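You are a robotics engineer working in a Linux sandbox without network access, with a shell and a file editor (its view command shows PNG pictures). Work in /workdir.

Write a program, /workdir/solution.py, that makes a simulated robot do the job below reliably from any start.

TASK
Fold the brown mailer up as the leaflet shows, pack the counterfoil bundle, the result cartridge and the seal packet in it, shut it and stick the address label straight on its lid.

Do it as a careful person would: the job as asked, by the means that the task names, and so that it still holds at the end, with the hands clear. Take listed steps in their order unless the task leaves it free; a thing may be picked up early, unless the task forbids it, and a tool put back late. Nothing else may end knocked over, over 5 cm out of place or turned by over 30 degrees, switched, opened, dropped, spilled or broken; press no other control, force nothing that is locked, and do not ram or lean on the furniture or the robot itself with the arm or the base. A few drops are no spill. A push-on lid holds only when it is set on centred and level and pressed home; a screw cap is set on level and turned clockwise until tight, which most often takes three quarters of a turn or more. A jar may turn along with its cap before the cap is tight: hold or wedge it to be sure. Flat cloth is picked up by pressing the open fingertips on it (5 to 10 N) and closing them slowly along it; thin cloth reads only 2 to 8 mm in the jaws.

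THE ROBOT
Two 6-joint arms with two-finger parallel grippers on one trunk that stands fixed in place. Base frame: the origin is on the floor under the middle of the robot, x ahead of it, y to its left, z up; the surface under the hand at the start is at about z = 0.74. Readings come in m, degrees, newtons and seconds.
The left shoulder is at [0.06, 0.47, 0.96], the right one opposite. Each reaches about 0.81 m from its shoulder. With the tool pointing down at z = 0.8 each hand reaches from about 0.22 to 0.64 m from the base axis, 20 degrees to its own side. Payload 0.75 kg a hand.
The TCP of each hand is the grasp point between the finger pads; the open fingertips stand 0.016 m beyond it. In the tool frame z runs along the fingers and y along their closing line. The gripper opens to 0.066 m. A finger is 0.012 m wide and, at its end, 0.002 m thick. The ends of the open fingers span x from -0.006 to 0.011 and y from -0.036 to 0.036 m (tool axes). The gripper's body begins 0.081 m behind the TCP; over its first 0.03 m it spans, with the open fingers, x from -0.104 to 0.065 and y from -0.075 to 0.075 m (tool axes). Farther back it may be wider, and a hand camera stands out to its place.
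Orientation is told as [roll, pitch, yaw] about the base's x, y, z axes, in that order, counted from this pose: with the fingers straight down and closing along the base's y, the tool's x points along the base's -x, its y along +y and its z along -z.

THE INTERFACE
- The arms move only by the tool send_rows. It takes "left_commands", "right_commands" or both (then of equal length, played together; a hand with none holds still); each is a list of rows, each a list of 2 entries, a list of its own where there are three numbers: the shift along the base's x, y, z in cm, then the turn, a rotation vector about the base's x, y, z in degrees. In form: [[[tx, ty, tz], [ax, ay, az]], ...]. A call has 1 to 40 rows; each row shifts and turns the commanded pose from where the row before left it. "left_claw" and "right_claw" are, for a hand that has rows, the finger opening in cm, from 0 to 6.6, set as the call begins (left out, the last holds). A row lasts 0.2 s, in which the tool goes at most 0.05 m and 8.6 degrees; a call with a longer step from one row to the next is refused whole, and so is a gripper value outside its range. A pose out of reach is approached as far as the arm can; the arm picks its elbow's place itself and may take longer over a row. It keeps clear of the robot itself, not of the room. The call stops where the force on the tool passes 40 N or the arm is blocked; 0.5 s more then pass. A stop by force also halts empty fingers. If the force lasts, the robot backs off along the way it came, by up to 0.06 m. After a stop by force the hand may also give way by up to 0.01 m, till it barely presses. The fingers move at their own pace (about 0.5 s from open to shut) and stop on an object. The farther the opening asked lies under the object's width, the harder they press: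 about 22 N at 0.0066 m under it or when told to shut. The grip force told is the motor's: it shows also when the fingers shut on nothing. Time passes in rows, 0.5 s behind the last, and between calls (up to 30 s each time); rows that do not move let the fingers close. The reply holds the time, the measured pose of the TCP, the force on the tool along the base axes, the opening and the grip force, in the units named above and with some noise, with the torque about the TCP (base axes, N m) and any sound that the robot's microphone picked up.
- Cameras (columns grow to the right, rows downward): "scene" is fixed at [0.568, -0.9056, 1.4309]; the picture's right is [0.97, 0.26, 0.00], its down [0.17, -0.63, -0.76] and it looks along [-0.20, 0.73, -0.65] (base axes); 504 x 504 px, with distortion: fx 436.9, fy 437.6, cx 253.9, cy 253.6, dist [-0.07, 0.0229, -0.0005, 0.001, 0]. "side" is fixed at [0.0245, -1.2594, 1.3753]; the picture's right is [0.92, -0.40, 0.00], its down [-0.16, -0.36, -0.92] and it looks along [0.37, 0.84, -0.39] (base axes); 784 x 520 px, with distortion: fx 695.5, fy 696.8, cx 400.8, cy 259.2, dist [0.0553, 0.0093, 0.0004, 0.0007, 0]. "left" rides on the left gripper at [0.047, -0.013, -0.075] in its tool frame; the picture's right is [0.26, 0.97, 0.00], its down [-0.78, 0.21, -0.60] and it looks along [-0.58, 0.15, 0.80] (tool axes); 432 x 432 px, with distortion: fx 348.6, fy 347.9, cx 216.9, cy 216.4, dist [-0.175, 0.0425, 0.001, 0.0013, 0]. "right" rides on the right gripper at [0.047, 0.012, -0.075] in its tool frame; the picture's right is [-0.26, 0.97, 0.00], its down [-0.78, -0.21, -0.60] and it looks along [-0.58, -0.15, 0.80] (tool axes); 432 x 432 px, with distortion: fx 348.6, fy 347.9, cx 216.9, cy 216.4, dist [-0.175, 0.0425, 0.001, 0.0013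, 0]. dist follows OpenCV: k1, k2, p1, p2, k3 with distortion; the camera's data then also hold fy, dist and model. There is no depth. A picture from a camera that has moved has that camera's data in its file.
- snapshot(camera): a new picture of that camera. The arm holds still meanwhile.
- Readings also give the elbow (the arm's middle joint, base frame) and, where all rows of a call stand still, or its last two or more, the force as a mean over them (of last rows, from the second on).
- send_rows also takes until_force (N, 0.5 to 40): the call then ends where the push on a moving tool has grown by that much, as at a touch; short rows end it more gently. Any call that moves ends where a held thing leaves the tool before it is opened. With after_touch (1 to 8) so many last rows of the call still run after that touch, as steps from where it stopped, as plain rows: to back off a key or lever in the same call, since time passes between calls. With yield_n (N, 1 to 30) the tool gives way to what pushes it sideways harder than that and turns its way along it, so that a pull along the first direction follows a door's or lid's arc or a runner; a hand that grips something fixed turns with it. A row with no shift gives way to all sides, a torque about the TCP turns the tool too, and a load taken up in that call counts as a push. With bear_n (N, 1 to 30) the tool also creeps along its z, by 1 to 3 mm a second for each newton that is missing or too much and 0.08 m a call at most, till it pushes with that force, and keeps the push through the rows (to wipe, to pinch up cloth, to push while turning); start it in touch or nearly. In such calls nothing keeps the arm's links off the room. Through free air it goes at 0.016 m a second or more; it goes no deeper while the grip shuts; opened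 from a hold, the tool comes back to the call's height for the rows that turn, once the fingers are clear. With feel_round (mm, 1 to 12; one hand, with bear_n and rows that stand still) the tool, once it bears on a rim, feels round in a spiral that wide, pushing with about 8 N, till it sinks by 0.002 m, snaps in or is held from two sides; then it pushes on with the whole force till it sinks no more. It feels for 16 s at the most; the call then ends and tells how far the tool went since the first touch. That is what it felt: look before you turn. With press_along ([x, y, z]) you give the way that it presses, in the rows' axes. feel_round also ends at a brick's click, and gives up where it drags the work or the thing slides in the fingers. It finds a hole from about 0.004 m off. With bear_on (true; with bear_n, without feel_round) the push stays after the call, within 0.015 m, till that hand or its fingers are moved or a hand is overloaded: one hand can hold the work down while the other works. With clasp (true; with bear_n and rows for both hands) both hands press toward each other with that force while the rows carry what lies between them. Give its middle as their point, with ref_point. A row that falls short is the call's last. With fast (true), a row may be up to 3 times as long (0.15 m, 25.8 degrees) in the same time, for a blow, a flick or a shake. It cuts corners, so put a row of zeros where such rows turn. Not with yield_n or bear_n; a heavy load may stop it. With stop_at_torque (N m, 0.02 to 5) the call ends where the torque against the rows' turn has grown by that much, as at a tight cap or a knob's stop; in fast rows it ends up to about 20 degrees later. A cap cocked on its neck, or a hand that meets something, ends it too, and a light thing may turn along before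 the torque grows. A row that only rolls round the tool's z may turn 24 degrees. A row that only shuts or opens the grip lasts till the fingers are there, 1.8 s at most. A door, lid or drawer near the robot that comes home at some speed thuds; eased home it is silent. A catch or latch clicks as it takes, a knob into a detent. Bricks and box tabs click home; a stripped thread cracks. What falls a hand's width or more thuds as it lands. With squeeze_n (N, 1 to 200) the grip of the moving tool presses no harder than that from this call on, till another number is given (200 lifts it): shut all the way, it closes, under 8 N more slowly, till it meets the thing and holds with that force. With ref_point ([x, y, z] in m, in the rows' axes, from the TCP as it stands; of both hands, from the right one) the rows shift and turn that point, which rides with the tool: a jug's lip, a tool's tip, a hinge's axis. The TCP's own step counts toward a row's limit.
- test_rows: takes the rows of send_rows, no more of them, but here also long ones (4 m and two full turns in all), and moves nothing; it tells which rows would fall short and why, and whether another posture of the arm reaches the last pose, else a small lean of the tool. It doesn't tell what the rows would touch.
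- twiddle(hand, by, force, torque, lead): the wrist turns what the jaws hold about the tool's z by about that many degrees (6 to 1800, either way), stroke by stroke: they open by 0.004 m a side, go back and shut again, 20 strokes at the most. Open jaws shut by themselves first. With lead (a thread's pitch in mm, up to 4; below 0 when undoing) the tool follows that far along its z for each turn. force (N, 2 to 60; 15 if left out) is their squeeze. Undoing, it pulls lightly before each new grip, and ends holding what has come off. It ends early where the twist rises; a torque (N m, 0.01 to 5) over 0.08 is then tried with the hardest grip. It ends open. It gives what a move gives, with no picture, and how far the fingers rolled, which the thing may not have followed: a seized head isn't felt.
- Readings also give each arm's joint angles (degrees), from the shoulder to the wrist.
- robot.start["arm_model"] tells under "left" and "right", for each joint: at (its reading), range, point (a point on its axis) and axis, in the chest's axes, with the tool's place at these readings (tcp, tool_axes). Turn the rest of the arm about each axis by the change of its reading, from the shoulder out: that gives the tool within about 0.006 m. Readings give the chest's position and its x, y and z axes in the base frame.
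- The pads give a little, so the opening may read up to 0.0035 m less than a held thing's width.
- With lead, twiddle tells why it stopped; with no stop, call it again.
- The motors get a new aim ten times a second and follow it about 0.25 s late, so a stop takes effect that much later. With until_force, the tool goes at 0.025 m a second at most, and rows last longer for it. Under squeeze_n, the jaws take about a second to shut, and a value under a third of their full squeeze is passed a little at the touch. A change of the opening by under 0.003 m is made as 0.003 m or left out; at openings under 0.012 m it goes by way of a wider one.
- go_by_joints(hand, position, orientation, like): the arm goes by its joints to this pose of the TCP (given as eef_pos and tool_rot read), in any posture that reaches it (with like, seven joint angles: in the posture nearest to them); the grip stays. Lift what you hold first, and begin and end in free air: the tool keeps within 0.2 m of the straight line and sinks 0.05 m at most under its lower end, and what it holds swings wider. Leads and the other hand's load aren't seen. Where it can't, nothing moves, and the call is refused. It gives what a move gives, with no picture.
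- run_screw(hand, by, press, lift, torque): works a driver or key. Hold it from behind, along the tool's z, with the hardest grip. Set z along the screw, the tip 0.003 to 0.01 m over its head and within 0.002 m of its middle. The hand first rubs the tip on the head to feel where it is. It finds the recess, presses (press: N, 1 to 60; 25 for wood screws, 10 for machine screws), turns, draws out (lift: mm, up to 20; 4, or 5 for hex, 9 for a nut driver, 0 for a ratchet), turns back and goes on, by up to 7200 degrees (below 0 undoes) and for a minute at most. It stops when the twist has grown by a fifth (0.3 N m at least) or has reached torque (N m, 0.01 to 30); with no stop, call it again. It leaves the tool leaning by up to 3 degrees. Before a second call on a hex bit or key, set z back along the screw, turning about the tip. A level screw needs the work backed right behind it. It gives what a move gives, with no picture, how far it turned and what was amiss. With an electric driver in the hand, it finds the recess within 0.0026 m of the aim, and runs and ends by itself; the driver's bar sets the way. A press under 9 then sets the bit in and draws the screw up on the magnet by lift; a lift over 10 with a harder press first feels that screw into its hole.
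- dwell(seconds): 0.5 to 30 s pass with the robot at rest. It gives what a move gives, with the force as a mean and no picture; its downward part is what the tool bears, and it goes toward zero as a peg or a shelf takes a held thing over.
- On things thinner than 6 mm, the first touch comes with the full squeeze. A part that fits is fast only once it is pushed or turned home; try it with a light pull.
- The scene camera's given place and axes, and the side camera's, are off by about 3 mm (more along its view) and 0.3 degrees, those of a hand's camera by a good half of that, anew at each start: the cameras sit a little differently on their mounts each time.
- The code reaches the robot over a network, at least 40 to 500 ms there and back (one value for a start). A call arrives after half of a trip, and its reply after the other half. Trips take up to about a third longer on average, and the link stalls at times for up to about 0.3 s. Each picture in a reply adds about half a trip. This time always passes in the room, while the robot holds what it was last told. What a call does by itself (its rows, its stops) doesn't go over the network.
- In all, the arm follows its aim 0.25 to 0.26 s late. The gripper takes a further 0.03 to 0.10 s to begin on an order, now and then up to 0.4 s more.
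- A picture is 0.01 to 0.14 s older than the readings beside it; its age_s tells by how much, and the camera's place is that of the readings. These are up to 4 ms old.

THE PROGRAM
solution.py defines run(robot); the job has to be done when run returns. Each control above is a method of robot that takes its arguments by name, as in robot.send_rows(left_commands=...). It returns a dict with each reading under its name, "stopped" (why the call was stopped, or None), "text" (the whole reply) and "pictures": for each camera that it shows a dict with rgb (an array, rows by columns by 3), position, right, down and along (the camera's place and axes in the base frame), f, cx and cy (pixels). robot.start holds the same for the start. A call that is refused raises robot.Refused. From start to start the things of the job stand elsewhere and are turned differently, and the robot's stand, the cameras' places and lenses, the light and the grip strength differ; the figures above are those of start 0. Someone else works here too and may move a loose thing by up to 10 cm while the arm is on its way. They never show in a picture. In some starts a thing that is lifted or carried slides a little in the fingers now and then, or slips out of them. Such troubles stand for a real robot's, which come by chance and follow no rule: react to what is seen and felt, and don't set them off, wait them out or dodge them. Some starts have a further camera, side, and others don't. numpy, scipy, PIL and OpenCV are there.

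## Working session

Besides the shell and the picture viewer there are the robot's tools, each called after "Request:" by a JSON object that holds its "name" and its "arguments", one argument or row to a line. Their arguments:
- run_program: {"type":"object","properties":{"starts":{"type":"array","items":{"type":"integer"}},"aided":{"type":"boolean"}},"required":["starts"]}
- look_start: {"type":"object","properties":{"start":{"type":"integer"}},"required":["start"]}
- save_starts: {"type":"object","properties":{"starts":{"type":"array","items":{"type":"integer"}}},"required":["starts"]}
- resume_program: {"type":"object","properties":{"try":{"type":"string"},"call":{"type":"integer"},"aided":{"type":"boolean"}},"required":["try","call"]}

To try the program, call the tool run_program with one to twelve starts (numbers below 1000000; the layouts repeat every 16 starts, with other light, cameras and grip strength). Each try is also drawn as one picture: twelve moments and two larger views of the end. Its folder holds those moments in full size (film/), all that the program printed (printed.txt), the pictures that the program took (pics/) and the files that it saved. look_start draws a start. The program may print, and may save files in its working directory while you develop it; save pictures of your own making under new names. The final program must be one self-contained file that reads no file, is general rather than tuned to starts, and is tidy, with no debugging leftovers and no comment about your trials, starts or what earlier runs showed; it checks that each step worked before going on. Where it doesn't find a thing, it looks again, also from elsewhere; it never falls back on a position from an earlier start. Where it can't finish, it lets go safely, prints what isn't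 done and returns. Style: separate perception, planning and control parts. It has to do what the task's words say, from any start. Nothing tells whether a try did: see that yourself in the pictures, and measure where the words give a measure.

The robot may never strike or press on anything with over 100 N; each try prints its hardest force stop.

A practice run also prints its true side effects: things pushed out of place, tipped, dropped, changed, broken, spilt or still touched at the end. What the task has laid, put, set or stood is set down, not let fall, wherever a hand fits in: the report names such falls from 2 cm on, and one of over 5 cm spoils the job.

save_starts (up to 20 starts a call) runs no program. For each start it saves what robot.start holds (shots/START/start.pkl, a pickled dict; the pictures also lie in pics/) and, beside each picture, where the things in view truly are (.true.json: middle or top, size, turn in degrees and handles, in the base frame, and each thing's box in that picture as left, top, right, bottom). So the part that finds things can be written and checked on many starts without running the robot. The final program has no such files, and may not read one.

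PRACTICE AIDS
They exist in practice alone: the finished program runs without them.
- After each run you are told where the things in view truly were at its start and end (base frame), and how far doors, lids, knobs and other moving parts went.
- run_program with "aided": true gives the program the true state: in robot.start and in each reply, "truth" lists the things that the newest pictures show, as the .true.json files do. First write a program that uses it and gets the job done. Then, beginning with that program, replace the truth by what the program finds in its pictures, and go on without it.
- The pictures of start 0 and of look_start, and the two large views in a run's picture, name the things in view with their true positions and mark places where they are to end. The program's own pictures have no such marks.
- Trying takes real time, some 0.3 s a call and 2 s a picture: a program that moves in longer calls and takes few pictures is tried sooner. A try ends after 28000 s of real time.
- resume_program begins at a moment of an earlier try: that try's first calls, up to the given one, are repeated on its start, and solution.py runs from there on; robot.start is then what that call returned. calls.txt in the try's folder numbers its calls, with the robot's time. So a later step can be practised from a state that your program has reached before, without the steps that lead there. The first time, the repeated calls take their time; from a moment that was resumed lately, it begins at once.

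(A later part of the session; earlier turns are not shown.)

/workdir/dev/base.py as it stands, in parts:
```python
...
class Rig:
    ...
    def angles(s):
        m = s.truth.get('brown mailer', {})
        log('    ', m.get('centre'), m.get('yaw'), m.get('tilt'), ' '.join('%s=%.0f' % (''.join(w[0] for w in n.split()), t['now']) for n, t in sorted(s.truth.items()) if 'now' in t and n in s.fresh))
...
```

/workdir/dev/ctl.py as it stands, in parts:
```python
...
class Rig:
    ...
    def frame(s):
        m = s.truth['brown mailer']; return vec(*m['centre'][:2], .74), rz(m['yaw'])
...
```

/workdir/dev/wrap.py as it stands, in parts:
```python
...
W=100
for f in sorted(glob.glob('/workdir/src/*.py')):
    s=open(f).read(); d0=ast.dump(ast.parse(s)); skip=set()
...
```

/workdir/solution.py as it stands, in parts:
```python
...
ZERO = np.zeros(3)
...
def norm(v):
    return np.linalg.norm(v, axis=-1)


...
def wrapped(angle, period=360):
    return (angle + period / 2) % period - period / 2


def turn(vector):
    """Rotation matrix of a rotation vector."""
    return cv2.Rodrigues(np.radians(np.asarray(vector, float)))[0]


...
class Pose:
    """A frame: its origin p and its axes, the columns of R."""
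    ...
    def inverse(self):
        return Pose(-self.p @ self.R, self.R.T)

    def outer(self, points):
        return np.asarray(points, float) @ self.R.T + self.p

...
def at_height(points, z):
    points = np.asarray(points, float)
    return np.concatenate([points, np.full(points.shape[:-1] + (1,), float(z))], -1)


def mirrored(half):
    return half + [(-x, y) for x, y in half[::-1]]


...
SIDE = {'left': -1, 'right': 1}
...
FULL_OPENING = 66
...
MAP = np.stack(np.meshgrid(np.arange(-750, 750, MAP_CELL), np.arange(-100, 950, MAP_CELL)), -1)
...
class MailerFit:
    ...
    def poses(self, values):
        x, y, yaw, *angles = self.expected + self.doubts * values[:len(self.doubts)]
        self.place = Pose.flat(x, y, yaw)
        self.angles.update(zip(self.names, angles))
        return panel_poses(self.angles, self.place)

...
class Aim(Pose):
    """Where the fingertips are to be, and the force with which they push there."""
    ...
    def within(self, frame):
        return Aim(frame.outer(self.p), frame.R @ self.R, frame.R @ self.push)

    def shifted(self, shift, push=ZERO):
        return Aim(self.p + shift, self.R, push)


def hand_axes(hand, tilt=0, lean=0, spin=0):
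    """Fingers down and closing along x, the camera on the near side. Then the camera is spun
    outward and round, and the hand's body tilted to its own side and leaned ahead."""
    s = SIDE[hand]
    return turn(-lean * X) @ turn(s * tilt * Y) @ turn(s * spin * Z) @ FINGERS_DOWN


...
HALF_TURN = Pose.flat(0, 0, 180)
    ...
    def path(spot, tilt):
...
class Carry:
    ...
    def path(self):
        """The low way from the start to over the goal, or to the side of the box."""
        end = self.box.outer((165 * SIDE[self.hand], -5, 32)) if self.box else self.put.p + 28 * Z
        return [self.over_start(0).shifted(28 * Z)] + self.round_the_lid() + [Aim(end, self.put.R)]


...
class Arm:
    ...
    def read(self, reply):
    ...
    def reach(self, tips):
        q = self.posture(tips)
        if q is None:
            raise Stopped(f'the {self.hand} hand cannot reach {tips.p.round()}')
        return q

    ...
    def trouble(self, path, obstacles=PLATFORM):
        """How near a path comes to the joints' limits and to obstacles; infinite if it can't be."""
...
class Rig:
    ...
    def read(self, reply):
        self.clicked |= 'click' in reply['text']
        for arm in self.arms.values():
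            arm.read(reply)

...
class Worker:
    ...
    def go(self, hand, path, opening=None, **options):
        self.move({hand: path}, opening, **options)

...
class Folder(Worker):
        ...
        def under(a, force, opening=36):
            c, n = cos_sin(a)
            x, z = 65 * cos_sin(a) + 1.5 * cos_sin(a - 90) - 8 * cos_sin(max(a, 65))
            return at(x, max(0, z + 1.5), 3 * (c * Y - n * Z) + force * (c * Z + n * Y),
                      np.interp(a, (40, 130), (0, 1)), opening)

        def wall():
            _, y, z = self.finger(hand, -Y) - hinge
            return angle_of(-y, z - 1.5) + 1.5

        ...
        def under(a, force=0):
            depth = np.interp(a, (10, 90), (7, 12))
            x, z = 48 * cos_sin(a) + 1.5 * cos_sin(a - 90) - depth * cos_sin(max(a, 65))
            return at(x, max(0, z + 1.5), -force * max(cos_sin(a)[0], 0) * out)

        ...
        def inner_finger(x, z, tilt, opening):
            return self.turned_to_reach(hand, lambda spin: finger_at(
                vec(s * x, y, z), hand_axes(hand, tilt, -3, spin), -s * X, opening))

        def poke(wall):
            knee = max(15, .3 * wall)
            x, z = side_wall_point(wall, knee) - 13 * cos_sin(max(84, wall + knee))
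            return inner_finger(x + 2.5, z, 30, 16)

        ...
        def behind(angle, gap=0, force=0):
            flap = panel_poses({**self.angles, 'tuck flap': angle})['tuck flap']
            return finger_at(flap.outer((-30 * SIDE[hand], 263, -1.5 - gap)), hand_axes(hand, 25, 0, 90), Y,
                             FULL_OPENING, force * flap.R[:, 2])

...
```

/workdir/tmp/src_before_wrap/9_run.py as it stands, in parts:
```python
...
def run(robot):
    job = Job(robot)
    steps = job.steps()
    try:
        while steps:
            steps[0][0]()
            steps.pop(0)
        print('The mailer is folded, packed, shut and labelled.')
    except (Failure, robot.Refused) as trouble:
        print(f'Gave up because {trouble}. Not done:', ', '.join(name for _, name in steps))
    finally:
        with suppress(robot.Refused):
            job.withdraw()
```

```bash
cd /workdir && ./ed 2 <<'E'
negative on other lit things, and nothing in the dark.
=====
negative on other lit things, nothing in the dark.
E
./ed 3b <<'E'
    count, patches = cv2.connectedComponents(cv2.morphologyEx(np.uint8(seen), cv2.MORPH_CLOSE, disc))
=====
    joined = cv2.morphologyEx(np.uint8(seen), cv2.MORPH_CLOSE, disc)
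    count, patches = cv2.connectedComponents(joined)
#####
        total /= 1 + (norm(MAP - pose.p[:2]) < 50) * (abs(wrapped(yaws - pose.yaw)) < 30)[:, None, None]
=====
        alike = abs(wrapped(yaws - pose.yaw)) < 30
        total[alike] /= 1 + (norm(MAP - pose.p[:2]) < 50)
E
./ed 4b <<'E'
ON_BLANK = at_height(mirrored([(0, 165), (95, 165), (110, 85), (150, 15), (108, -82), (45, -95)]), 0)
=====
ON_BLANK = at_height(mirrored([(0, 165), (95, 165), (110, 85),
                               (150, 15), (108, -82), (45, -95)]), 0)
#####
LABEL_SPOT = Pose((22, 2, 67))
=====
LABEL_SPOT = Pose((22, 0, 67))
#####
            return Aim(spot + height * Z, hand_axes(arm.hand, tilt)).within(frame).shifted(ZERO, push)
=====
            return Aim(frame.outer(spot + height * Z), frame.R @ hand_axes(arm.hand, tilt), push)
#####
        return arm.trouble(path(*choice)) + (tilt / 30)**2 - (SIDE[arm.hand] * x - .7 * abs(y - 10)) / 25
=====
        leverage = SIDE[arm.hand] * x - .7 * abs(y - 10)
        return arm.trouble(path(*choice)) + (tilt / 30)**2 - leverage / 25
#####
        leans, goals = ((-15, -19), [goal]) if box else ((0, -15, 15, -30, 30), [goal, goal * HALF_TURN])
=====
        leans = (-15, -19) if box else (0, -15, 15, -30, 30)
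        starts, goals = [start, start * HALF_TURN], [goal] if box else [goal, goal * HALF_TURN]
#####
leans, [start, start * HALF_TURN], goals):
=====
leans, starts, goals):
E
./ed 6 <<'E'
            straight = arm.trouble([arm.aim, goal]) < np.inf and abs(arm.reach(goal) - arm.aim_q)[3] < 100
=====
            straight = (arm.trouble([arm.aim, goal]) < np.inf
                        and abs(arm.reach(goal) - arm.aim_q)[3] < 100)
#####
        if norm(goal.p - self.place.p) < tolerance and abs(wrapped(goal.yaw - self.place.yaw)) < tolerance / 3:
=====
        off = goal.inverse() * self.place
        if norm(off.p) < tolerance and abs(off.yaw) < tolerance / 3:
#####
        self.go(hand, [under(a, a / 11, FULL_OPENING) for a in (7, 14, 21, 28, *range(35, 86, 10))], step=6)
=====
        self.go(hand, [under(a, a / 11, FULL_OPENING)
                       for a in (7, 14, 21, 28, *range(35, 86, 10))], step=6)
#####
            self.go(hand, [inner_finger(x, z, 38, FULL_OPENING) for x, z in ((125, 170), (120, 85))], FULL_OPENING)
            self.go(hand, [inner_finger(x, z, 38, FULL_OPENING) for x, z in ((90, 85), (38, 80))], step=8)
=====
            sweep = [inner_finger(x, z, 38, FULL_OPENING)
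                     for x, z in ((125, 170), (120, 85), (90, 85), (38, 80))]
            self.go(hand, sweep[:2], FULL_OPENING)
            self.go(hand, sweep[2:], step=8)
#####
[inner_finger(235, 130, 30, 16), inner_finger(235, 50, 30, 16), poke(20)], 16)
=====
[inner_finger(235, z, 30, 16) for z in (130, 50)] + [poke(20)], 16)
#####
The aim with the near finger so far out from a wing's hinge and before the lid's middle.
=====
The aim with the near finger so far out from a wing's hinge and before the lid.
#####
        self.go(hand, [behind(a, 0, 4) for a in np.linspace(self.angles['tuck flap'], most, 9)], step=7)
=====
        self.go(hand, [behind(a, 0, 4) for a in np.linspace(bend, most, 9)], step=7)
#####
        start = behind(self.angles['tuck flap'], 12)
=====
        bend = self.angles['tuck flap']
        start = behind(bend, 12)
#####
by the fold of its tuck flap, which is bent to pass the front wall.
=====
by the fold of its tuck flap, bent to pass the front wall.
#####
            near, across = poses['tuck flap'].outer((5 * SIDE[hand], 252, -1.5)), turn(-lean * X) @ Y
=====
            near = poses['tuck flap'].outer((5 * SIDE[hand], 252, -1.5))
            across = turn(-lean * X) @ Y
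#####
# The job
=====
# Control: the steps of the job
E
python3 dev/wrap.py w; ./build x4; python3 dev/mock.py 8 3 0; python3 dev/mock.py 5 3 0; ./build; awk 'length>100' solution.py | wc -l; cat build; python3 - <<'E'
import re
s=open('/workdir/solution.py').read()
print(len(re.findall(r'\n\n\n\n',s)),len(re.findall(r' \n',s)),len(s.splitlines()))
E
```

```text
mock 541 calls 1059 s ['0,402,0', '0,372,0']
mock 506 calls 1004 s ['0,402,0', '0,372,0']
0
#!/bin/bash
cd /workdir; if [ -z "$1" ]; then cat src/*.py > solution.py; else cat src/*.py dev/harness.py $(for a in "$@"; do echo dev/$a.py; done) > solution.py; fi; python3 -m py_compile solution.py
1 0 2355
```

```bash
cd /workdir && sed -i 's/except (Failure, robot.Refused) as trouble/except (Failure, ValueError, robot.Refused) as trouble/' src/9_run.py && python3 - <<'E'
import glob,re
for f in sorted(glob.glob('/workdir/src/*.py')):
    s=open(f).read().strip('\n'); s=re.sub(r'\n{4,}','\n\n\n',s)
    open(f,'w').write(s+('\n' if '9_run' in f else '\n\n\n'))
E
./build; cp solution.py tmp/final_v1.py; tail -16 solution.py
```

```text
                (self.address, 'sticking on the address label')]


def run(robot):
    job = Job(robot)
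    steps = job.steps()
    try:
        while steps:
            steps[0][0]()
            steps.pop(0)
        print('The mailer is folded, packed, shut and labelled.')
    except (Failure, ValueError, robot.Refused) as trouble:
        print(f'Gave up because {trouble}. Not done:', ', '.join(name for _, name in steps))
    finally:
        with suppress(robot.Refused):
            job.withdraw()
```

Request:
{"name": "run_program", "arguments": {
  "starts": [100,101,102,103,104,105,106,107,108,109]
}}

```text
start 100: the program ran to its end; ended at 986 s after 491 calls; force stops 0; side effects: none; picture: runs/087_start100/film.png
truly, at the start (base frame, m): brown mailer middle [0.382, 0.169, 0.741], turned -94.0 degrees; counterfoil bundle middle [0.297, 0.482, 0.748], turned -121.0 degrees; brown mailer inside top [0.385, 0.169, 0.743], turned -94.0 degrees; result cartridge middle [0.515, 0.362, 0.748], turned -143.0 degrees; seal packet middle [0.553, 0.475, 0.748], turned -101.0 degrees; address label middle [0.508, -0.284, 0.815], turned -94.0 degrees; brown mailer right front ear middle [0.292, 0.067, 0.741], turned to -0.0 degrees (shut 90.0, open 0.0); brown mailer right wall top middle [0.37, 0.012, 0.741], turned to -0.0 degrees (shut 90.0, open 0.0); brown mailer right outer wall middle [0.373, 0.048, 0.741], turned to -0.0 degrees (shut 90.0, open 0.0); brown mailer right inner wall middle [0.368, -0.022, 0.741], turned to -0.0 degrees (shut 90.0, open 0.0); brown mailer front wall middle [0.298, 0.175, 0.741], turned to 0.0 degrees (shut 90.0, open 0.0); brown mailer right back ear middle [0.456, 0.056, 0.741], turned to 0.0 degrees (shut 90.0, open 0.0); brown mailer back wall middle [0.465, 0.163, 0.741], turned to -0.0 degrees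 (shut 90.0, open 0.0); brown mailer right lid wing middle [0.54, 0.056, 0.741], turned to 0.0 degrees (shut 90.0, open 0.0); brown mailer left front ear middle [0.307, 0.282, 0.741], turned to -0.0 degrees (shut 90.0, open 0.0); brown mailer left inner wall middle [0.395, 0.36, 0.741], turned to -0.0 degrees (shut 90.0, open 0.0)
truly, at the end (base frame, m): brown mailer middle [0.382, 0.001, 0.741], turned -90.0 degrees; counterfoil bundle middle [0.385, 0.002, 0.768], turned 0.0 degrees; brown mailer inside top [0.386, 0.001, 0.743], turned -90.0 degrees; result cartridge middle [0.384, 0.028, 0.751], turned 178.0 degrees; seal packet middle [0.387, -0.025, 0.751], turned -180.0 degrees; address label middle [0.385, -0.02, 0.806], turned -90.0 degrees; brown mailer left wall top middle [0.381, 0.087, 0.806], turned to 93.0 degrees (shut 90.0, open 0.0); brown mailer right wall top middle [0.383, -0.084, 0.806], turned to 93.4 degrees (shut 90.0, open 0.0); brown mailer left outer wall middle [0.381, 0.09, 0.774], turned to 89.6 degrees (shut 90.0, open 0.0); brown mailer left front ear middle [0.352, 0.086, 0.773], turned to 89.4 degrees (shut 90.0, open 0.0); brown mailer left inner wall middle [0.381, 0.083, 0.775], turned to 86.4 degrees (shut 90.0, open 0.0); brown mailer left back ear middle [0.41, 0.087, 0.772], turned to 89.5 degrees (shut 90.0, open 0.0); brown mailer left lid wing middle [0.383, 0.074, 0.781], turned to 99.6 degrees (shut 90.0, open 0.0); brown mailer right outer wall middle [0.383, -0.087, 0.774], turned to 89.6 degrees (shut 90.0, open 0.0); brown mailer right front ear middle [0.353, -0.084, 0.773], turned to 89.4 degrees (shut 90.0, open 0.0); corner post middle [0.438, -0.464, 0.805], turned -83.0 degrees
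truly, parts that move: brown mailer right front ear turns from 90 (shut) to 0 (open) degrees: -0 at the start, -38.6 to 172 on the way, 89.4 at the end; brown mailer right wall top turns from 90 (shut) to 0 (open) degrees: -0 at the start, -0.2 to 99.7 on the way, 93.4 at the end; brown mailer right outer wall turns from 90 (shut) to 0 (open) degrees: -0 at the start, -0 to 90.4 on the way, 89.6 at the end; brown mailer right inner wall turns from 90 (shut) to 0 (open) degrees: -0 at the start, -0 to 111.2 on the way, 86 at the end; brown mailer front wall turns from 90 (shut) to 0 (open) degrees: 0 at the start, 0 to 149.5 on the way, 89.2 at the end; brown mailer right back ear turns from 90 (shut) to 0 (open) degrees: 0 at the start, 0 to 172 on the way, 89.5 at the end; brown mailer back wall turns from 90 (shut) to 0 (open) degrees: -0 at the start, -0 to 91.2 on the way, 91.2 at the end; brown mailer right lid wing turns from 90 (shut) to 0 (open) degrees: 0 at the start, 0 to 172 on the way, 103.2 at the end
The mailer is folded, packed, shut and labelled.

start 101: the program ran to its end; ended at 1051 s after 510 calls; force stops 0; side effects: none; picture: runs/087_start101/film.png
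truly, at the start (base frame, m): brown mailer middle [0.343, 0.082, 0.741], turned -57.0 degrees; counterfoil bundle middle [0.525, 0.414, 0.748], turned 104.0 degrees; brown mailer inside top [0.346, 0.084, 0.743], turned -57.0 degrees; result cartridge middle [0.375, 0.373, 0.748], turned -33.0 degrees; seal packet middle [0.64, 0.316, 0.748], turned 129.0 degrees; address label middle [0.471, -0.371, 0.815], turned -60.0 degrees; brown mailer left lid wing middle [0.428, 0.256, 0.741], turned to 0.0 degrees (shut 90.0, open 0.0); brown mailer left back ear middle [0.354, 0.217, 0.741], turned to 0.0 degrees (shut 90.0, open 0.0); brown mailer right front ear middle [0.331, -0.053, 0.741], turned to -0.0 degrees (shut 90.0, open 0.0); brown mailer front wall middle [0.272, 0.036, 0.741], turned to 0.0 degrees (shut 90.0, open 0.0); brown mailer left inner wall middle [0.239, 0.243, 0.741], turned to -0.0 degrees (shut 90.0, open 0.0); brown mailer left wall top middle [0.258, 0.214, 0.741], turned to -0.0 degrees (shut 90.0, open 0.0); brown mailer right outer wall middle [0.408, -0.02, 0.741], turned to -0.0 degrees (shut 90.0, open 0.0); brown mailer left outer wall middle [0.277, 0.183, 0.741], turned to -0.0 degrees (shut 90.0, open 0.0); brown mailer right wall top middle [0.427, -0.05, 0.741], turned to -0.0 degrees (shut 90.0, open 0.0); brown mailer lid middle [0.483, 0.172, 0.741], turned to -0.0 degrees (shut 90.0, open 0.0)
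truly, at the end (base frame, m): brown mailer middle [0.398, -0.001, 0.741], turned -81.0 degrees; counterfoil bundle middle [0.402, 0.0, 0.768], turned -170.0 degrees; brown mailer inside top [0.402, -0.001, 0.743], turned -81.0 degrees; result cartridge middle [0.394, 0.026, 0.751], turned -171.0 degrees; seal packet middle [0.404, -0.027, 0.751], turned -171.0 degrees; address label middle [0.403, -0.02, 0.806], turned -82.0 degrees; label feeder middle [0.51, -0.348, 0.777], turned -60.0 degrees; brown mailer left wall top middle [0.384, 0.083, 0.806], turned to 92.3 degrees (shut 90.0, open 0.0); brown mailer left outer wall middle [0.383, 0.086, 0.774], turned to 89.6 degrees (shut 90.0, open 0.0); brown mailer right wall top middle [0.412, -0.085, 0.806], turned to 93.2 degrees (shut 90.0, open 0.0); brown mailer left front ear middle [0.355, 0.078, 0.773], turned to 89.4 degrees (shut 90.0, open 0.0); brown mailer left inner wall middle [0.385, 0.079, 0.775], turned to 87.0 degrees (shut 90.0, open 0.0); brown mailer left back ear middle [0.412, 0.087, 0.772], turned to 89.5 degrees (shut 90.0, open 0.0); brown mailer left lid wing middle [0.388, 0.071, 0.781], turned to 99.5 degrees (shut 90.0, open 0.0); brown mailer right outer wall middle [0.412, -0.089, 0.774], turned to 89.6 degrees (shut 90.0, open 0.0); brown mailer right front ear middle [0.383, -0.09, 0.773], turned to 89.4 degrees (shut 90.0, open 0.0)
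truly, parts that move: brown mailer left lid wing turns from 90 (shut) to 0 (open) degrees: 0 at the start, 0 to 172 on the way, 99.5 at the end; brown mailer left back ear turns from 90 (shut) to 0 (open) degrees: 0 at the start, 0 to 172 on the way, 89.5 at the end; brown mailer right front ear turns from 90 (shut) to 0 (open) degrees: -0 at the start, -43.2 to 172 on the way, 89.4 at the end; brown mailer front wall turns from 90 (shut) to 0 (open) degrees: 0 at the start, 0 to 150.6 on the way, 89.2 at the end; brown mailer left inner wall turns from 90 (shut) to 0 (open) degrees: -0 at the start, -0.6 to 110.6 on the way, 87 at the end; brown mailer left wall top turns from 90 (shut) to 0 (open) degrees: -0 at the start, -0.2 to 99.5 on the way, 92.3 at the end; brown mailer right outer wall turns from 90 (shut) to 0 (open) degrees: -0 at the start, -0 to 90.4 on the way, 89.6 at the end; brown mailer left outer wall turns from 90 (shut) to 0 (open) degrees: -0 at the start, -0.1 to 90.4 on the way, 89.6 at the end
The mailer is folded, packed, shut and labelled.

start 102: the program ran to its end; ended at 162 s after 126 calls; force stops 3, the hardest at 40 N; side effects: none; picture: runs/087_start102/film.png
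truly, at the start (base frame, m): brown mailer middle [0.324, -0.209, 0.741], turned -112.0 degrees; counterfoil bundle middle [0.336, 0.127, 0.748], turned 67.0 degrees; brown mailer inside top [0.328, -0.21, 0.743], turned -112.0 degrees; result cartridge middle [0.465, 0.159, 0.748], turned -58.0 degrees; seal packet middle [0.5, -0.058, 0.748], turned 157.0 degrees; address label middle [0.385, -0.461, 0.815], turned -103.0 degrees; brown mailer left inner wall middle [0.395, -0.03, 0.741], turned to -0.0 degrees (shut 90.0, open 0.0); brown mailer left wall top middle [0.382, -0.063, 0.741], turned to -0.0 degrees (shut 90.0, open 0.0); brown mailer left front ear middle [0.287, -0.078, 0.741], turned to -0.0 degrees (shut 90.0, open 0.0); brown mailer left outer wall middle [0.369, -0.096, 0.741], turned to -0.0 degrees (shut 90.0, open 0.0); brown mailer left back ear middle [0.441, -0.139, 0.741], turned to 0.0 degrees (shut 90.0, open 0.0); brown mailer right outer wall middle [0.28, -0.321, 0.741], turned to -0.0 degrees (shut 90.0, open 0.0); brown mailer back wall middle [0.403, -0.24, 0.741], turned to -0.0 degrees (shut 90.0, open 0.0); brown mailer right back ear middle [0.362, -0.339, 0.741], turned to 0.0 degrees (shut 90.0, open 0.0); brown mailer right wall top middle [0.267, -0.354, 0.741], turned to -0.0 degrees (shut 90.0, open 0.0); brown mailer front wall middle [0.247, -0.178, 0.741], turned to 0.0 degrees (shut 90.0, open 0.0)
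truly, at the end (base frame, m): brown mailer middle [0.324, -0.209, 0.741], turned -112.0 degrees; counterfoil bundle middle [0.336, 0.127, 0.748], turned 67.0 degrees; brown mailer inside top [0.328, -0.21, 0.743], turned -112.0 degrees; result cartridge middle [0.567, 0.194, 0.748], turned -15.0 degrees; seal packet middle [0.5, -0.058, 0.748], turned 157.0 degrees; address label middle [0.385, -0.461, 0.815], turned -103.0 degrees; brown mailer right back ear middle [0.362, -0.339, 0.741], turned to 0.0 degrees (shut 90.0, open 0.0); brown mailer right outer wall middle [0.28, -0.321, 0.741], turned to -0.0 degrees (shut 90.0, open 0.0); brown mailer right wall top middle [0.267, -0.354, 0.741], turned to -0.0 degrees (shut 90.0, open 0.0); brown mailer right inner wall middle [0.254, -0.387, 0.741], turned to -0.0 degrees (shut 90.0, open 0.0); brown mailer right lid wing middle [0.442, -0.364, 0.741], turned to 0.0 degrees (shut 90.0, open 0.0); brown mailer back wall middle [0.403, -0.24, 0.741], turned to -0.0 degrees (shut 90.0, open 0.0); brown mailer right front ear middle [0.208, -0.278, 0.741], turned to -0.0 degrees (shut 90.0, open 0.0); label feeder middle [0.429, -0.471, 0.777], turned -103.0 degrees; brown mailer lid middle [0.479, -0.27, 0.741], turned to -0.0 degrees (shut 90.0, open 0.0); brown mailer front wall middle [0.247, -0.178, 0.741], turned to 0.0 degrees (shut 90.0, open 0.0)
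truly, parts that move: brown mailer left inner wall turns from 90 (shut) to 0 (open) degrees: -0 at the start, -0 to -0 on the way, -0 at the end; brown mailer left wall top turns from 90 (shut) to 0 (open) degrees: -0 at the start, -0 to -0 on the way, -0 at the end; brown mailer left front ear turns from 90 (shut) to 0 (open) degrees: -0 at the start, -0 to -0 on the way, -0 at the end; brown mailer left outer wall turns from 90 (shut) to 0 (open) degrees: -0 at the start, -0 to -0 on the way, -0 at the end; brown mailer left back ear turns from 90 (shut) to 0 (open) degrees: 0 at the start, 0 to 0 on the way, 0 at the end; brown mailer right outer wall turns from 90 (shut) to 0 (open) degrees: -0 at the start, -0 to -0 on the way, -0 at the end; brown mailer back wall turns from 90 (shut) to 0 (open) degrees: -0 at the start, -0 to -0 on the way, -0 at the end; brown mailer right back ear turns from 90 (shut) to 0 (open) degrees: 0 at the start, 0 to 0 on the way, 0 at the end
Gave up because "park" did not work in 6 tries. Not done: making room on the bench, laying out the blank, raising the front wall, turning the ears in, raising the back wall, rolling the right side in, rolling the left side in, packing the three things, folding the flaps of the lid, shutting the lid, sticking on the address label

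start 103: the program ran to its end; ended at 1118 s after 583 calls; force stops 0; side effects: none; picture: runs/087_start103/film.png
truly, at the start (base frame, m): brown mailer middle [0.285, -0.081, 0.741], turned -120.0 degrees; counterfoil bundle middle [0.581, 0.312, 0.748], turned -168.0 degrees; brown mailer inside top [0.289, -0.083, 0.743], turned -120.0 degrees; result cartridge middle [0.469, 0.177, 0.748], turned -51.0 degrees; seal packet middle [0.589, 0.18, 0.748], turned 136.0 degrees; address label middle [0.233, -0.364, 0.815], turned -125.0 degrees; mailer leaflet middle [0.649, -0.404, 0.873], turned -101.0 degrees; brown mailer left inner wall middle [0.382, 0.085, 0.741], turned to -0.0 degrees (shut 90.0, open 0.0); brown mailer left wall top middle [0.364, 0.055, 0.741], turned to -0.0 degrees (shut 90.0, open 0.0); brown mailer left front ear middle [0.268, 0.054, 0.741], turned to -0.0 degrees (shut 90.0, open 0.0); brown mailer left outer wall middle [0.346, 0.024, 0.741], turned to -0.0 degrees (shut 90.0, open 0.0); brown mailer left back ear middle [0.411, -0.03, 0.741], turned to 0.0 degrees (shut 90.0, open 0.0); printed panel middle [0.399, -0.7, 0.803], turned -98.0 degrees; label feeder middle [0.271, -0.39, 0.777], turned -125.0 degrees; printed panel middle [0.363, -0.695, 0.803], turned -98.0 degrees; brown mailer front wall middle [0.213, -0.039, 0.741], turned to 0.0 degrees (shut 90.0, open 0.0)
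truly, at the end (base frame, m): brown mailer middle [0.385, 0.003, 0.741], turned -52.0 degrees; counterfoil bundle middle [0.387, 0.007, 0.768], turned -142.0 degrees; brown mailer inside top [0.388, 0.006, 0.743], turned -52.0 degrees; result cartridge middle [0.371, 0.024, 0.751], turned 38.0 degrees; seal packet middle [0.405, -0.017, 0.751], turned -142.0 degrees; address label middle [0.398, -0.014, 0.806], turned -53.0 degrees; brown mailer left wall top middle [0.332, 0.07, 0.806], turned to 94.0 degrees (shut 90.0, open 0.0); brown mailer left back ear middle [0.354, 0.088, 0.772], turned to 89.5 degrees (shut 90.0, open 0.0); brown mailer left outer wall middle [0.33, 0.073, 0.774], turned to 89.6 degrees (shut 90.0, open 0.0); brown mailer left inner wall middle [0.334, 0.067, 0.774], turned to 85.3 degrees (shut 90.0, open 0.0); brown mailer left lid wing middle [0.341, 0.062, 0.781], turned to 99.3 degrees (shut 90.0, open 0.0); brown mailer right wall top middle [0.437, -0.064, 0.806], turned to 93.0 degrees (shut 90.0, open 0.0); brown mailer right front ear middle [0.414, -0.082, 0.773], turned to 89.4 degrees (shut 90.0, open 0.0); brown mailer left front ear middle [0.309, 0.052, 0.773], turned to 89.5 degrees (shut 90.0, open 0.0); label feeder middle [0.271, -0.39, 0.777], turned -125.0 degrees; brown mailer right outer wall middle [0.439, -0.066, 0.774], turned to 89.6 degrees (shut 90.0, open 0.0)
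truly, parts that move: brown mailer left inner wall turns from 90 (shut) to 0 (open) degrees: -0 at the start, -0 to 110.1 on the way, 85.3 at the end; brown mailer left wall top turns from 90 (shut) to 0 (open) degrees: -0 at the start, -0.1 to 99.6 on the way, 94 at the end; brown mailer left front ear turns from 90 (shut) to 0 (open) degrees: -0 at the start, -46.5 to 172 on the way, 89.5 at the end; brown mailer left outer wall turns from 90 (shut) to 0 (open) degrees: -0 at the start, -0 to 90.4 on the way, 89.6 at the end; brown mailer left back ear turns from 90 (shut) to 0 (open) degrees: 0 at the start, 0 to 172 on the way, 89.5 at the end; brown mailer front wall turns from 90 (shut) to 0 (open) degrees: 0 at the start, 0 to 151.5 on the way, 89.2 at the end; brown mailer right back ear turns from 90 (shut) to 0 (open) degrees: 0 at the start, -0.1 to 172 on the way, 89.5 at the end; brown mailer right lid wing turns from 90 (shut) to 0 (open) degrees: 0 at the start, 0 to 172 on the way, 103.2 at the end
The mailer is folded, packed, shut and labelled.

start 104: the program ran to its end; ended at 1122 s after 543 calls; force stops 0; side effects: none; picture: runs/087_start104/film.png
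truly, at the start (base frame, m): brown mailer middle [0.336, -0.104, 0.741], turned -92.0 degrees; counterfoil bundle middle [0.583, 0.135, 0.748], turned 47.0 degrees; brown mailer inside top [0.34, -0.104, 0.743], turned -92.0 degrees; result cartridge middle [0.342, 0.187, 0.748], turned -136.0 degrees; seal packet middle [0.476, 0.134, 0.748], turned 42.0 degrees; address label middle [0.341, -0.48, 0.815], turned -67.0 degrees; brown mailer left inner wall middle [0.344, 0.088, 0.741], turned to -0.0 degrees (shut 90.0, open 0.0); brown mailer left wall top middle [0.343, 0.053, 0.741], turned to -0.0 degrees (shut 90.0, open 0.0); brown mailer left outer wall middle [0.341, 0.017, 0.741], turned to -0.0 degrees (shut 90.0, open 0.0); brown mailer left front ear middle [0.258, 0.007, 0.741], turned to -0.0 degrees (shut 90.0, open 0.0); brown mailer right wall top middle [0.329, -0.261, 0.741], turned to -0.0 degrees (shut 90.0, open 0.0); brown mailer right inner wall middle [0.328, -0.296, 0.741], turned to -0.0 degrees (shut 90.0, open 0.0); brown mailer right outer wall middle [0.331, -0.225, 0.741], turned to -0.0 degrees (shut 90.0, open 0.0); brown mailer right back ear middle [0.414, -0.215, 0.741], turned to 0.0 degrees (shut 90.0, open 0.0); brown mailer left back ear middle [0.423, 0.0, 0.741], turned to 0.0 degrees (shut 90.0, open 0.0); label feeder middle [0.383, -0.462, 0.777], turned -67.0 degrees
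truly, at the end (base frame, m): brown mailer middle [0.385, -0.003, 0.741], turned -61.0 degrees; counterfoil bundle middle [0.388, -0.004, 0.768], turned 30.0 degrees; brown mailer inside top [0.388, -0.001, 0.743], turned -61.0 degrees; result cartridge middle [0.373, 0.022, 0.751], turned 26.0 degrees; seal packet middle [0.401, -0.025, 0.751], turned 30.0 degrees; address label middle [0.399, -0.02, 0.806], turned -60.0 degrees; brown mailer left wall top middle [0.343, 0.071, 0.807], turned to 89.3 degrees (shut 90.0, open 0.0); brown mailer left back ear middle [0.368, 0.085, 0.772], turned to 89.5 degrees (shut 90.0, open 0.0); brown mailer left outer wall middle [0.342, 0.074, 0.774], turned to 89.6 degrees (shut 90.0, open 0.0); brown mailer left inner wall middle [0.345, 0.068, 0.775], turned to 90.0 degrees (shut 90.0, open 0.0); brown mailer right wall top middle [0.426, -0.077, 0.806], turned to 92.9 degrees (shut 90.0, open 0.0); brown mailer left lid wing middle [0.351, 0.062, 0.781], turned to 99.7 degrees (shut 90.0, open 0.0); brown mailer left front ear middle [0.318, 0.057, 0.773], turned to 89.4 degrees (shut 90.0, open 0.0); label feeder middle [0.383, -0.462, 0.777], turned -67.0 degrees; brown mailer right front ear middle [0.401, -0.091, 0.773], turned to 89.4 degrees (shut 90.0, open 0.0); brown mailer right outer wall middle [0.428, -0.08, 0.774], turned to 89.6 degrees (shut 90.0, open 0.0)
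truly, parts that move: brown mailer left inner wall turns from 90 (shut) to 0 (open) degrees: -0 at the start, -0 to 109.8 on the way, 90 at the end; brown mailer left wall top turns from 90 (shut) to 0 (open) degrees: -0 at the start, -0.2 to 99.4 on the way, 89.3 at the end; brown mailer left outer wall turns from 90 (shut) to 0 (open) degrees: -0 at the start, -0 to 90.4 on the way, 89.6 at the end; brown mailer left front ear turns from 90 (shut) to 0 (open) degrees: -0 at the start, -23.3 to 172 on the way, 89.4 at the end; brown mailer right wall top turns from 90 (shut) to 0 (open) degrees: -0 at the start, -0.3 to 97.1 on the way, 92.9 at the end; brown mailer right inner wall turns from 90 (shut) to 0 (open) degrees: -0 at the start, -0.2 to 111.2 on the way, 86.4 at the end; brown mailer right outer wall turns from 90 (shut) to 0 (open) degrees: -0 at the start, -0 to 90.4 on the way, 89.6 at the end; brown mailer right back ear turns from 90 (shut) to 0 (open) degrees: 0 at the start, 0 to 172 on the way, 89.5 at the end
The mailer is folded, packed, shut and labelled.

start 105: the program ran to its end; ended at 1088 s after 520 calls; force stops 0; side effects: none; picture: runs/087_start105/film.png
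truly, at the start (base frame, m): brown mailer middle [0.349, -0.103, 0.741], turned -60.0 degrees; counterfoil bundle middle [0.337, 0.168, 0.748], turned 15.0 degrees; brown mailer inside top [0.353, -0.101, 0.743], turned -60.0 degrees; result cartridge middle [0.635, 0.259, 0.748], turned 70.0 degrees; seal packet middle [0.549, 0.151, 0.748], turned -122.0 degrees; address label middle [0.555, -0.419, 0.815], turned -100.0 degrees; brown mailer right front ear middle [0.332, -0.237, 0.741], turned to -0.0 degrees (shut 90.0, open 0.0); brown mailer right outer wall middle [0.41, -0.207, 0.741], turned to -0.0 degrees (shut 90.0, open 0.0); brown mailer right wall top middle [0.428, -0.238, 0.741], turned to -0.0 degrees (shut 90.0, open 0.0); brown mailer right inner wall middle [0.446, -0.269, 0.741], turned to -0.0 degrees (shut 90.0, open 0.0); brown mailer front wall middle [0.277, -0.145, 0.741], turned to 0.0 degrees (shut 90.0, open 0.0); brown mailer left inner wall middle [0.253, 0.063, 0.741], turned to -0.0 degrees (shut 90.0, open 0.0); brown mailer right back ear middle [0.475, -0.154, 0.741], turned to 0.0 degrees (shut 90.0, open 0.0); brown mailer left wall top middle [0.27, 0.033, 0.741], turned to -0.0 degrees (shut 90.0, open 0.0); brown mailer left outer wall middle [0.288, 0.002, 0.741], turned to -0.0 degrees (shut 90.0, open 0.0); brown mailer left back ear middle [0.367, 0.032, 0.741], turned to 0.0 degrees (shut 90.0, open 0.0)
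truly, at the end (base frame, m): brown mailer middle [0.393, 0.005, 0.741], turned -90.0 degrees; counterfoil bundle middle [0.398, 0.004, 0.768], turned 180.0 degrees; brown mailer inside top [0.397, 0.005, 0.743], turned -90.0 degrees; result cartridge middle [0.398, 0.033, 0.751], turned -2.0 degrees; seal packet middle [0.396, -0.022, 0.751], turned 179.0 degrees; address label middle [0.397, -0.017, 0.806], turned -91.0 degrees; brown mailer left wall top middle [0.394, 0.09, 0.807], turned to 87.6 degrees (shut 90.0, open 0.0); brown mailer left outer wall middle [0.394, 0.093, 0.774], turned to 89.6 degrees (shut 90.0, open 0.0); brown mailer right wall top middle [0.393, -0.08, 0.806], turned to 92.1 degrees (shut 90.0, open 0.0); brown mailer left front ear middle [0.364, 0.09, 0.773], turned to 89.4 degrees (shut 90.0, open 0.0); brown mailer left inner wall middle [0.394, 0.086, 0.775], turned to 91.7 degrees (shut 90.0, open 0.0); brown mailer left back ear middle [0.422, 0.09, 0.772], turned to 89.5 degrees (shut 90.0, open 0.0); brown mailer left lid wing middle [0.395, 0.078, 0.781], turned to 99.8 degrees (shut 90.0, open 0.0); brown mailer right outer wall middle [0.393, -0.084, 0.774], turned to 89.6 degrees (shut 90.0, open 0.0); brown mailer right front ear middle [0.363, -0.08, 0.773], turned to 89.4 degrees (shut 90.0, open 0.0); brown mailer right inner wall middle [0.393, -0.077, 0.775], turned to 87.3 degrees (shut 90.0, open 0.0)
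truly, parts that move: brown mailer right front ear turns from 90 (shut) to 0 (open) degrees: -0 at the start, -40.4 to 172 on the way, 89.4 at the end; brown mailer right outer wall turns from 90 (shut) to 0 (open) degrees: -0 at the start, -0 to 90.4 on the way, 89.6 at the end; brown mailer right wall top turns from 90 (shut) to 0 (open) degrees: -0 at the start, -0.1 to 99 on the way, 92.1 at the end; brown mailer right inner wall turns from 90 (shut) to 0 (open) degrees: -0 at the start, -0 to 111.1 on the way, 87.3 at the end; brown mailer front wall turns from 90 (shut) to 0 (open) degrees: 0 at the start, 0 to 149.9 on the way, 89.2 at the end; brown mailer left inner wall turns from 90 (shut) to 0 (open) degrees: -0 at the start, -0 to 110.5 on the way, 91.7 at the end; brown mailer right back ear turns from 90 (shut) to 0 (open) degrees: 0 at the start, 0 to 172 on the way, 89.5 at the end; brown mailer left wall top turns from 90 (shut) to 0 (open) degrees: -0 at the start, -0.2 to 99.3 on the way, 87.6 at the end
The mailer is folded, packed, shut and labelled.

start 106: the program ran to its end; ended at 989 s after 493 calls; force stops 0; side effects: none; picture: runs/087_start106/film.png
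truly, at the start (base frame, m): brown mailer middle [0.316, -0.02, 0.741], turned -115.0 degrees; counterfoil bundle middle [0.254, 0.283, 0.748], turned 102.0 degrees; brown mailer inside top [0.32, -0.022, 0.743], turned -115.0 degrees; result cartridge middle [0.361, 0.35, 0.748], turned 107.0 degrees; seal packet middle [0.476, 0.249, 0.748], turned 10.0 degrees; address label middle [0.409, -0.392, 0.815], turned -93.0 degrees; brown mailer back wall middle [0.393, -0.056, 0.741], turned to -0.0 degrees (shut 90.0, open 0.0); brown mailer left inner wall middle [0.397, 0.154, 0.741], turned to -0.0 degrees (shut 90.0, open 0.0); brown mailer right back ear middle [0.346, -0.153, 0.741], turned to 0.0 degrees (shut 90.0, open 0.0); brown mailer right outer wall middle [0.265, -0.13, 0.741], turned to -0.0 degrees (shut 90.0, open 0.0); brown mailer lid middle [0.467, -0.09, 0.741], turned to -0.0 degrees (shut 90.0, open 0.0); brown mailer front wall middle [0.24, 0.015, 0.741], turned to 0.0 degrees (shut 90.0, open 0.0); brown mailer left back ear middle [0.436, 0.043, 0.741], turned to 0.0 degrees (shut 90.0, open 0.0); brown mailer left wall top middle [0.382, 0.122, 0.741], turned to -0.0 degrees (shut 90.0, open 0.0); brown mailer left outer wall middle [0.367, 0.09, 0.741], turned to -0.0 degrees (shut 90.0, open 0.0); brown mailer right wall top middle [0.25, -0.163, 0.741], turned to -0.0 degrees (shut 90.0, open 0.0)
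truly, at the end (base frame, m): brown mailer middle [0.381, 0.006, 0.741], turned -91.0 degrees; counterfoil bundle middle [0.387, 0.005, 0.768], turned -2.0 degrees; brown mailer inside top [0.385, 0.006, 0.743], turned -91.0 degrees; result cartridge middle [0.384, 0.034, 0.751], turned -4.0 degrees; seal packet middle [0.384, -0.02, 0.751], turned -2.0 degrees; address label middle [0.387, -0.013, 0.806], turned -93.0 degrees; brown mailer left wall top middle [0.384, 0.091, 0.806], turned to 94.0 degrees (shut 90.0, open 0.0); label feeder middle [0.454, -0.394, 0.777], turned -93.0 degrees; brown mailer right wall top middle [0.379, -0.079, 0.806], turned to 93.2 degrees (shut 90.0, open 0.0); brown mailer left outer wall middle [0.384, 0.094, 0.774], turned to 89.6 degrees (shut 90.0, open 0.0); brown mailer left front ear middle [0.354, 0.092, 0.773], turned to 89.5 degrees (shut 90.0, open 0.0); brown mailer left inner wall middle [0.384, 0.087, 0.774], turned to 85.4 degrees (shut 90.0, open 0.0); brown mailer left back ear middle [0.412, 0.09, 0.772], turned to 89.5 degrees (shut 90.0, open 0.0); brown mailer left lid wing middle [0.385, 0.079, 0.781], turned to 99.8 degrees (shut 90.0, open 0.0); brown mailer right outer wall middle [0.379, -0.083, 0.774], turned to 89.6 degrees (shut 90.0, open 0.0); brown mailer right front ear middle [0.35, -0.078, 0.773], turned to 89.4 degrees (shut 90.0, open 0.0)
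truly, parts that move: brown mailer back wall turns from 90 (shut) to 0 (open) degrees: -0 at the start, -0 to 91.2 on the way, 91.2 at the end; brown mailer left inner wall turns from 90 (shut) to 0 (open) degrees: -0 at the start, -0 to 111.1 on the way, 85.4 at the end; brown mailer right back ear turns from 90 (shut) to 0 (open) degrees: 0 at the start, 0 to 172 on the way, 89.5 at the end; brown mailer right outer wall turns from 90 (shut) to 0 (open) degrees: -0 at the start, -0 to 90.4 on the way, 89.6 at the end; brown mailer lid turns from 90 (shut) to 0 (open) degrees: -0 at the start, -0.8 to 91.5 on the way, 91.5 at the end; brown mailer front wall turns from 90 (shut) to 0 (open) degrees: 0 at the start, 0 to 151.3 on the way, 89.2 at the end; brown mailer left back ear turns from 90 (shut) to 0 (open) degrees: 0 at the start, 0 to 172 on the way, 89.5 at the end; brown mailer left wall top turns from 90 (shut) to 0 (open) degrees: -0 at the start, -1 to 99.5 on the way, 94 at the end
The mailer is folded, packed, shut and labelled.

start 107: the program ran to its end; ended at 978 s after 505 calls; force stops 0; side effects: none; picture: runs/087_start107/film.png
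truly, at the start (base frame, m): brown mailer middle [0.376, -0.014, 0.741], turned -52.0 degrees; counterfoil bundle middle [0.432, 0.277, 0.748], turned -93.0 degrees; brown mailer inside top [0.379, -0.011, 0.743], turned -52.0 degrees; result cartridge middle [0.317, 0.323, 0.748], turned -52.0 degrees; seal packet middle [0.53, 0.314, 0.748], turned 5.0 degrees; address label middle [0.593, -0.252, 0.815], turned -62.0 degrees; brown mailer front wall middle [0.31, -0.065, 0.741], turned to 0.0 degrees (shut 90.0, open 0.0); brown mailer right front ear middle [0.377, -0.149, 0.741], turned to -0.0 degrees (shut 90.0, open 0.0); brown mailer right outer wall middle [0.451, -0.109, 0.741], turned to -0.0 degrees (shut 90.0, open 0.0); brown mailer left front ear middle [0.245, 0.02, 0.741], turned to -0.0 degrees (shut 90.0, open 0.0); brown mailer back wall middle [0.442, 0.038, 0.741], turned to -0.0 degrees (shut 90.0, open 0.0); brown mailer right wall top middle [0.473, -0.137, 0.741], turned to -0.0 degrees (shut 90.0, open 0.0); brown mailer left outer wall middle [0.302, 0.082, 0.741], turned to -0.0 degrees (shut 90.0, open 0.0); brown mailer right back ear middle [0.507, -0.048, 0.741], turned to 0.0 degrees (shut 90.0, open 0.0); brown mailer right inner wall middle [0.494, -0.165, 0.741], turned to -0.0 degrees (shut 90.0, open 0.0); brown mailer left wall top middle [0.28, 0.11, 0.741], turned to -0.0 degrees (shut 90.0, open 0.0)
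truly, at the end (base frame, m): brown mailer middle [0.391, 0.007, 0.741], turned -87.0 degrees; counterfoil bundle middle [0.393, 0.005, 0.768], turned -178.0 degrees; brown mailer inside top [0.395, 0.007, 0.743], turned -87.0 degrees; result cartridge middle [0.393, 0.034, 0.751], turned -180.0 degrees; seal packet middle [0.395, -0.02, 0.751], turned 3.0 degrees; address label middle [0.395, -0.012, 0.806], turned -87.0 degrees; brown mailer left wall top middle [0.386, 0.092, 0.806], turned to 94.7 degrees (shut 90.0, open 0.0); brown mailer left outer wall middle [0.386, 0.095, 0.774], turned to 89.6 degrees (shut 90.0, open 0.0); brown mailer right wall top middle [0.395, -0.079, 0.806], turned to 92.9 degrees (shut 90.0, open 0.0); brown mailer left front ear middle [0.357, 0.09, 0.773], turned to 89.4 degrees (shut 90.0, open 0.0); brown mailer left inner wall middle [0.386, 0.088, 0.774], turned to 84.6 degrees (shut 90.0, open 0.0); brown mailer left back ear middle [0.414, 0.093, 0.772], turned to 89.5 degrees (shut 90.0, open 0.0); brown mailer left lid wing middle [0.388, 0.08, 0.781], turned to 99.5 degrees (shut 90.0, open 0.0); brown mailer right outer wall middle [0.395, -0.082, 0.774], turned to 89.6 degrees (shut 90.0, open 0.0); brown mailer right front ear middle [0.366, -0.08, 0.773], turned to 89.4 degrees (shut 90.0, open 0.0); brown mailer right inner wall middle [0.395, -0.075, 0.775], turned to 86.4 degrees (shut 90.0, open 0.0)
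truly, parts that move: brown mailer front wall turns from 90 (shut) to 0 (open) degrees: 0 at the start, 0 to 150.3 on the way, 89.2 at the end; brown mailer right front ear turns from 90 (shut) to 0 (open) degrees: -0 at the start, -41.7 to 172 on the way, 89.4 at the end; brown mailer right outer wall turns from 90 (shut) to 0 (open) degrees: -0 at the start, -0 to 90.4 on the way, 89.6 at the end; brown mailer left front ear turns from 90 (shut) to 0 (open) degrees: -0 at the start, -41.7 to 172 on the way, 89.4 at the end; brown mailer back wall turns from 90 (shut) to 0 (open) degrees: -0 at the start, -0 to 91.2 on the way, 91.2 at the end; brown mailer right wall top turns from 90 (shut) to 0 (open) degrees: -0 at the start, -0.2 to 99.6 on the way, 92.9 at the end; brown mailer left outer wall turns from 90 (shut) to 0 (open) degrees: -0 at the start, -0 to 90.4 on the way, 89.6 at the end; brown mailer right back ear turns from 90 (shut) to 0 (open) degrees: 0 at the start, 0 to 172 on the way, 89.5 at the end
The mailer is folded, packed, shut and labelled.

start 108: the program ran to its end; ended at 1002 s after 493 calls; force stops 0; side effects: none; picture: runs/087_start108/film.png
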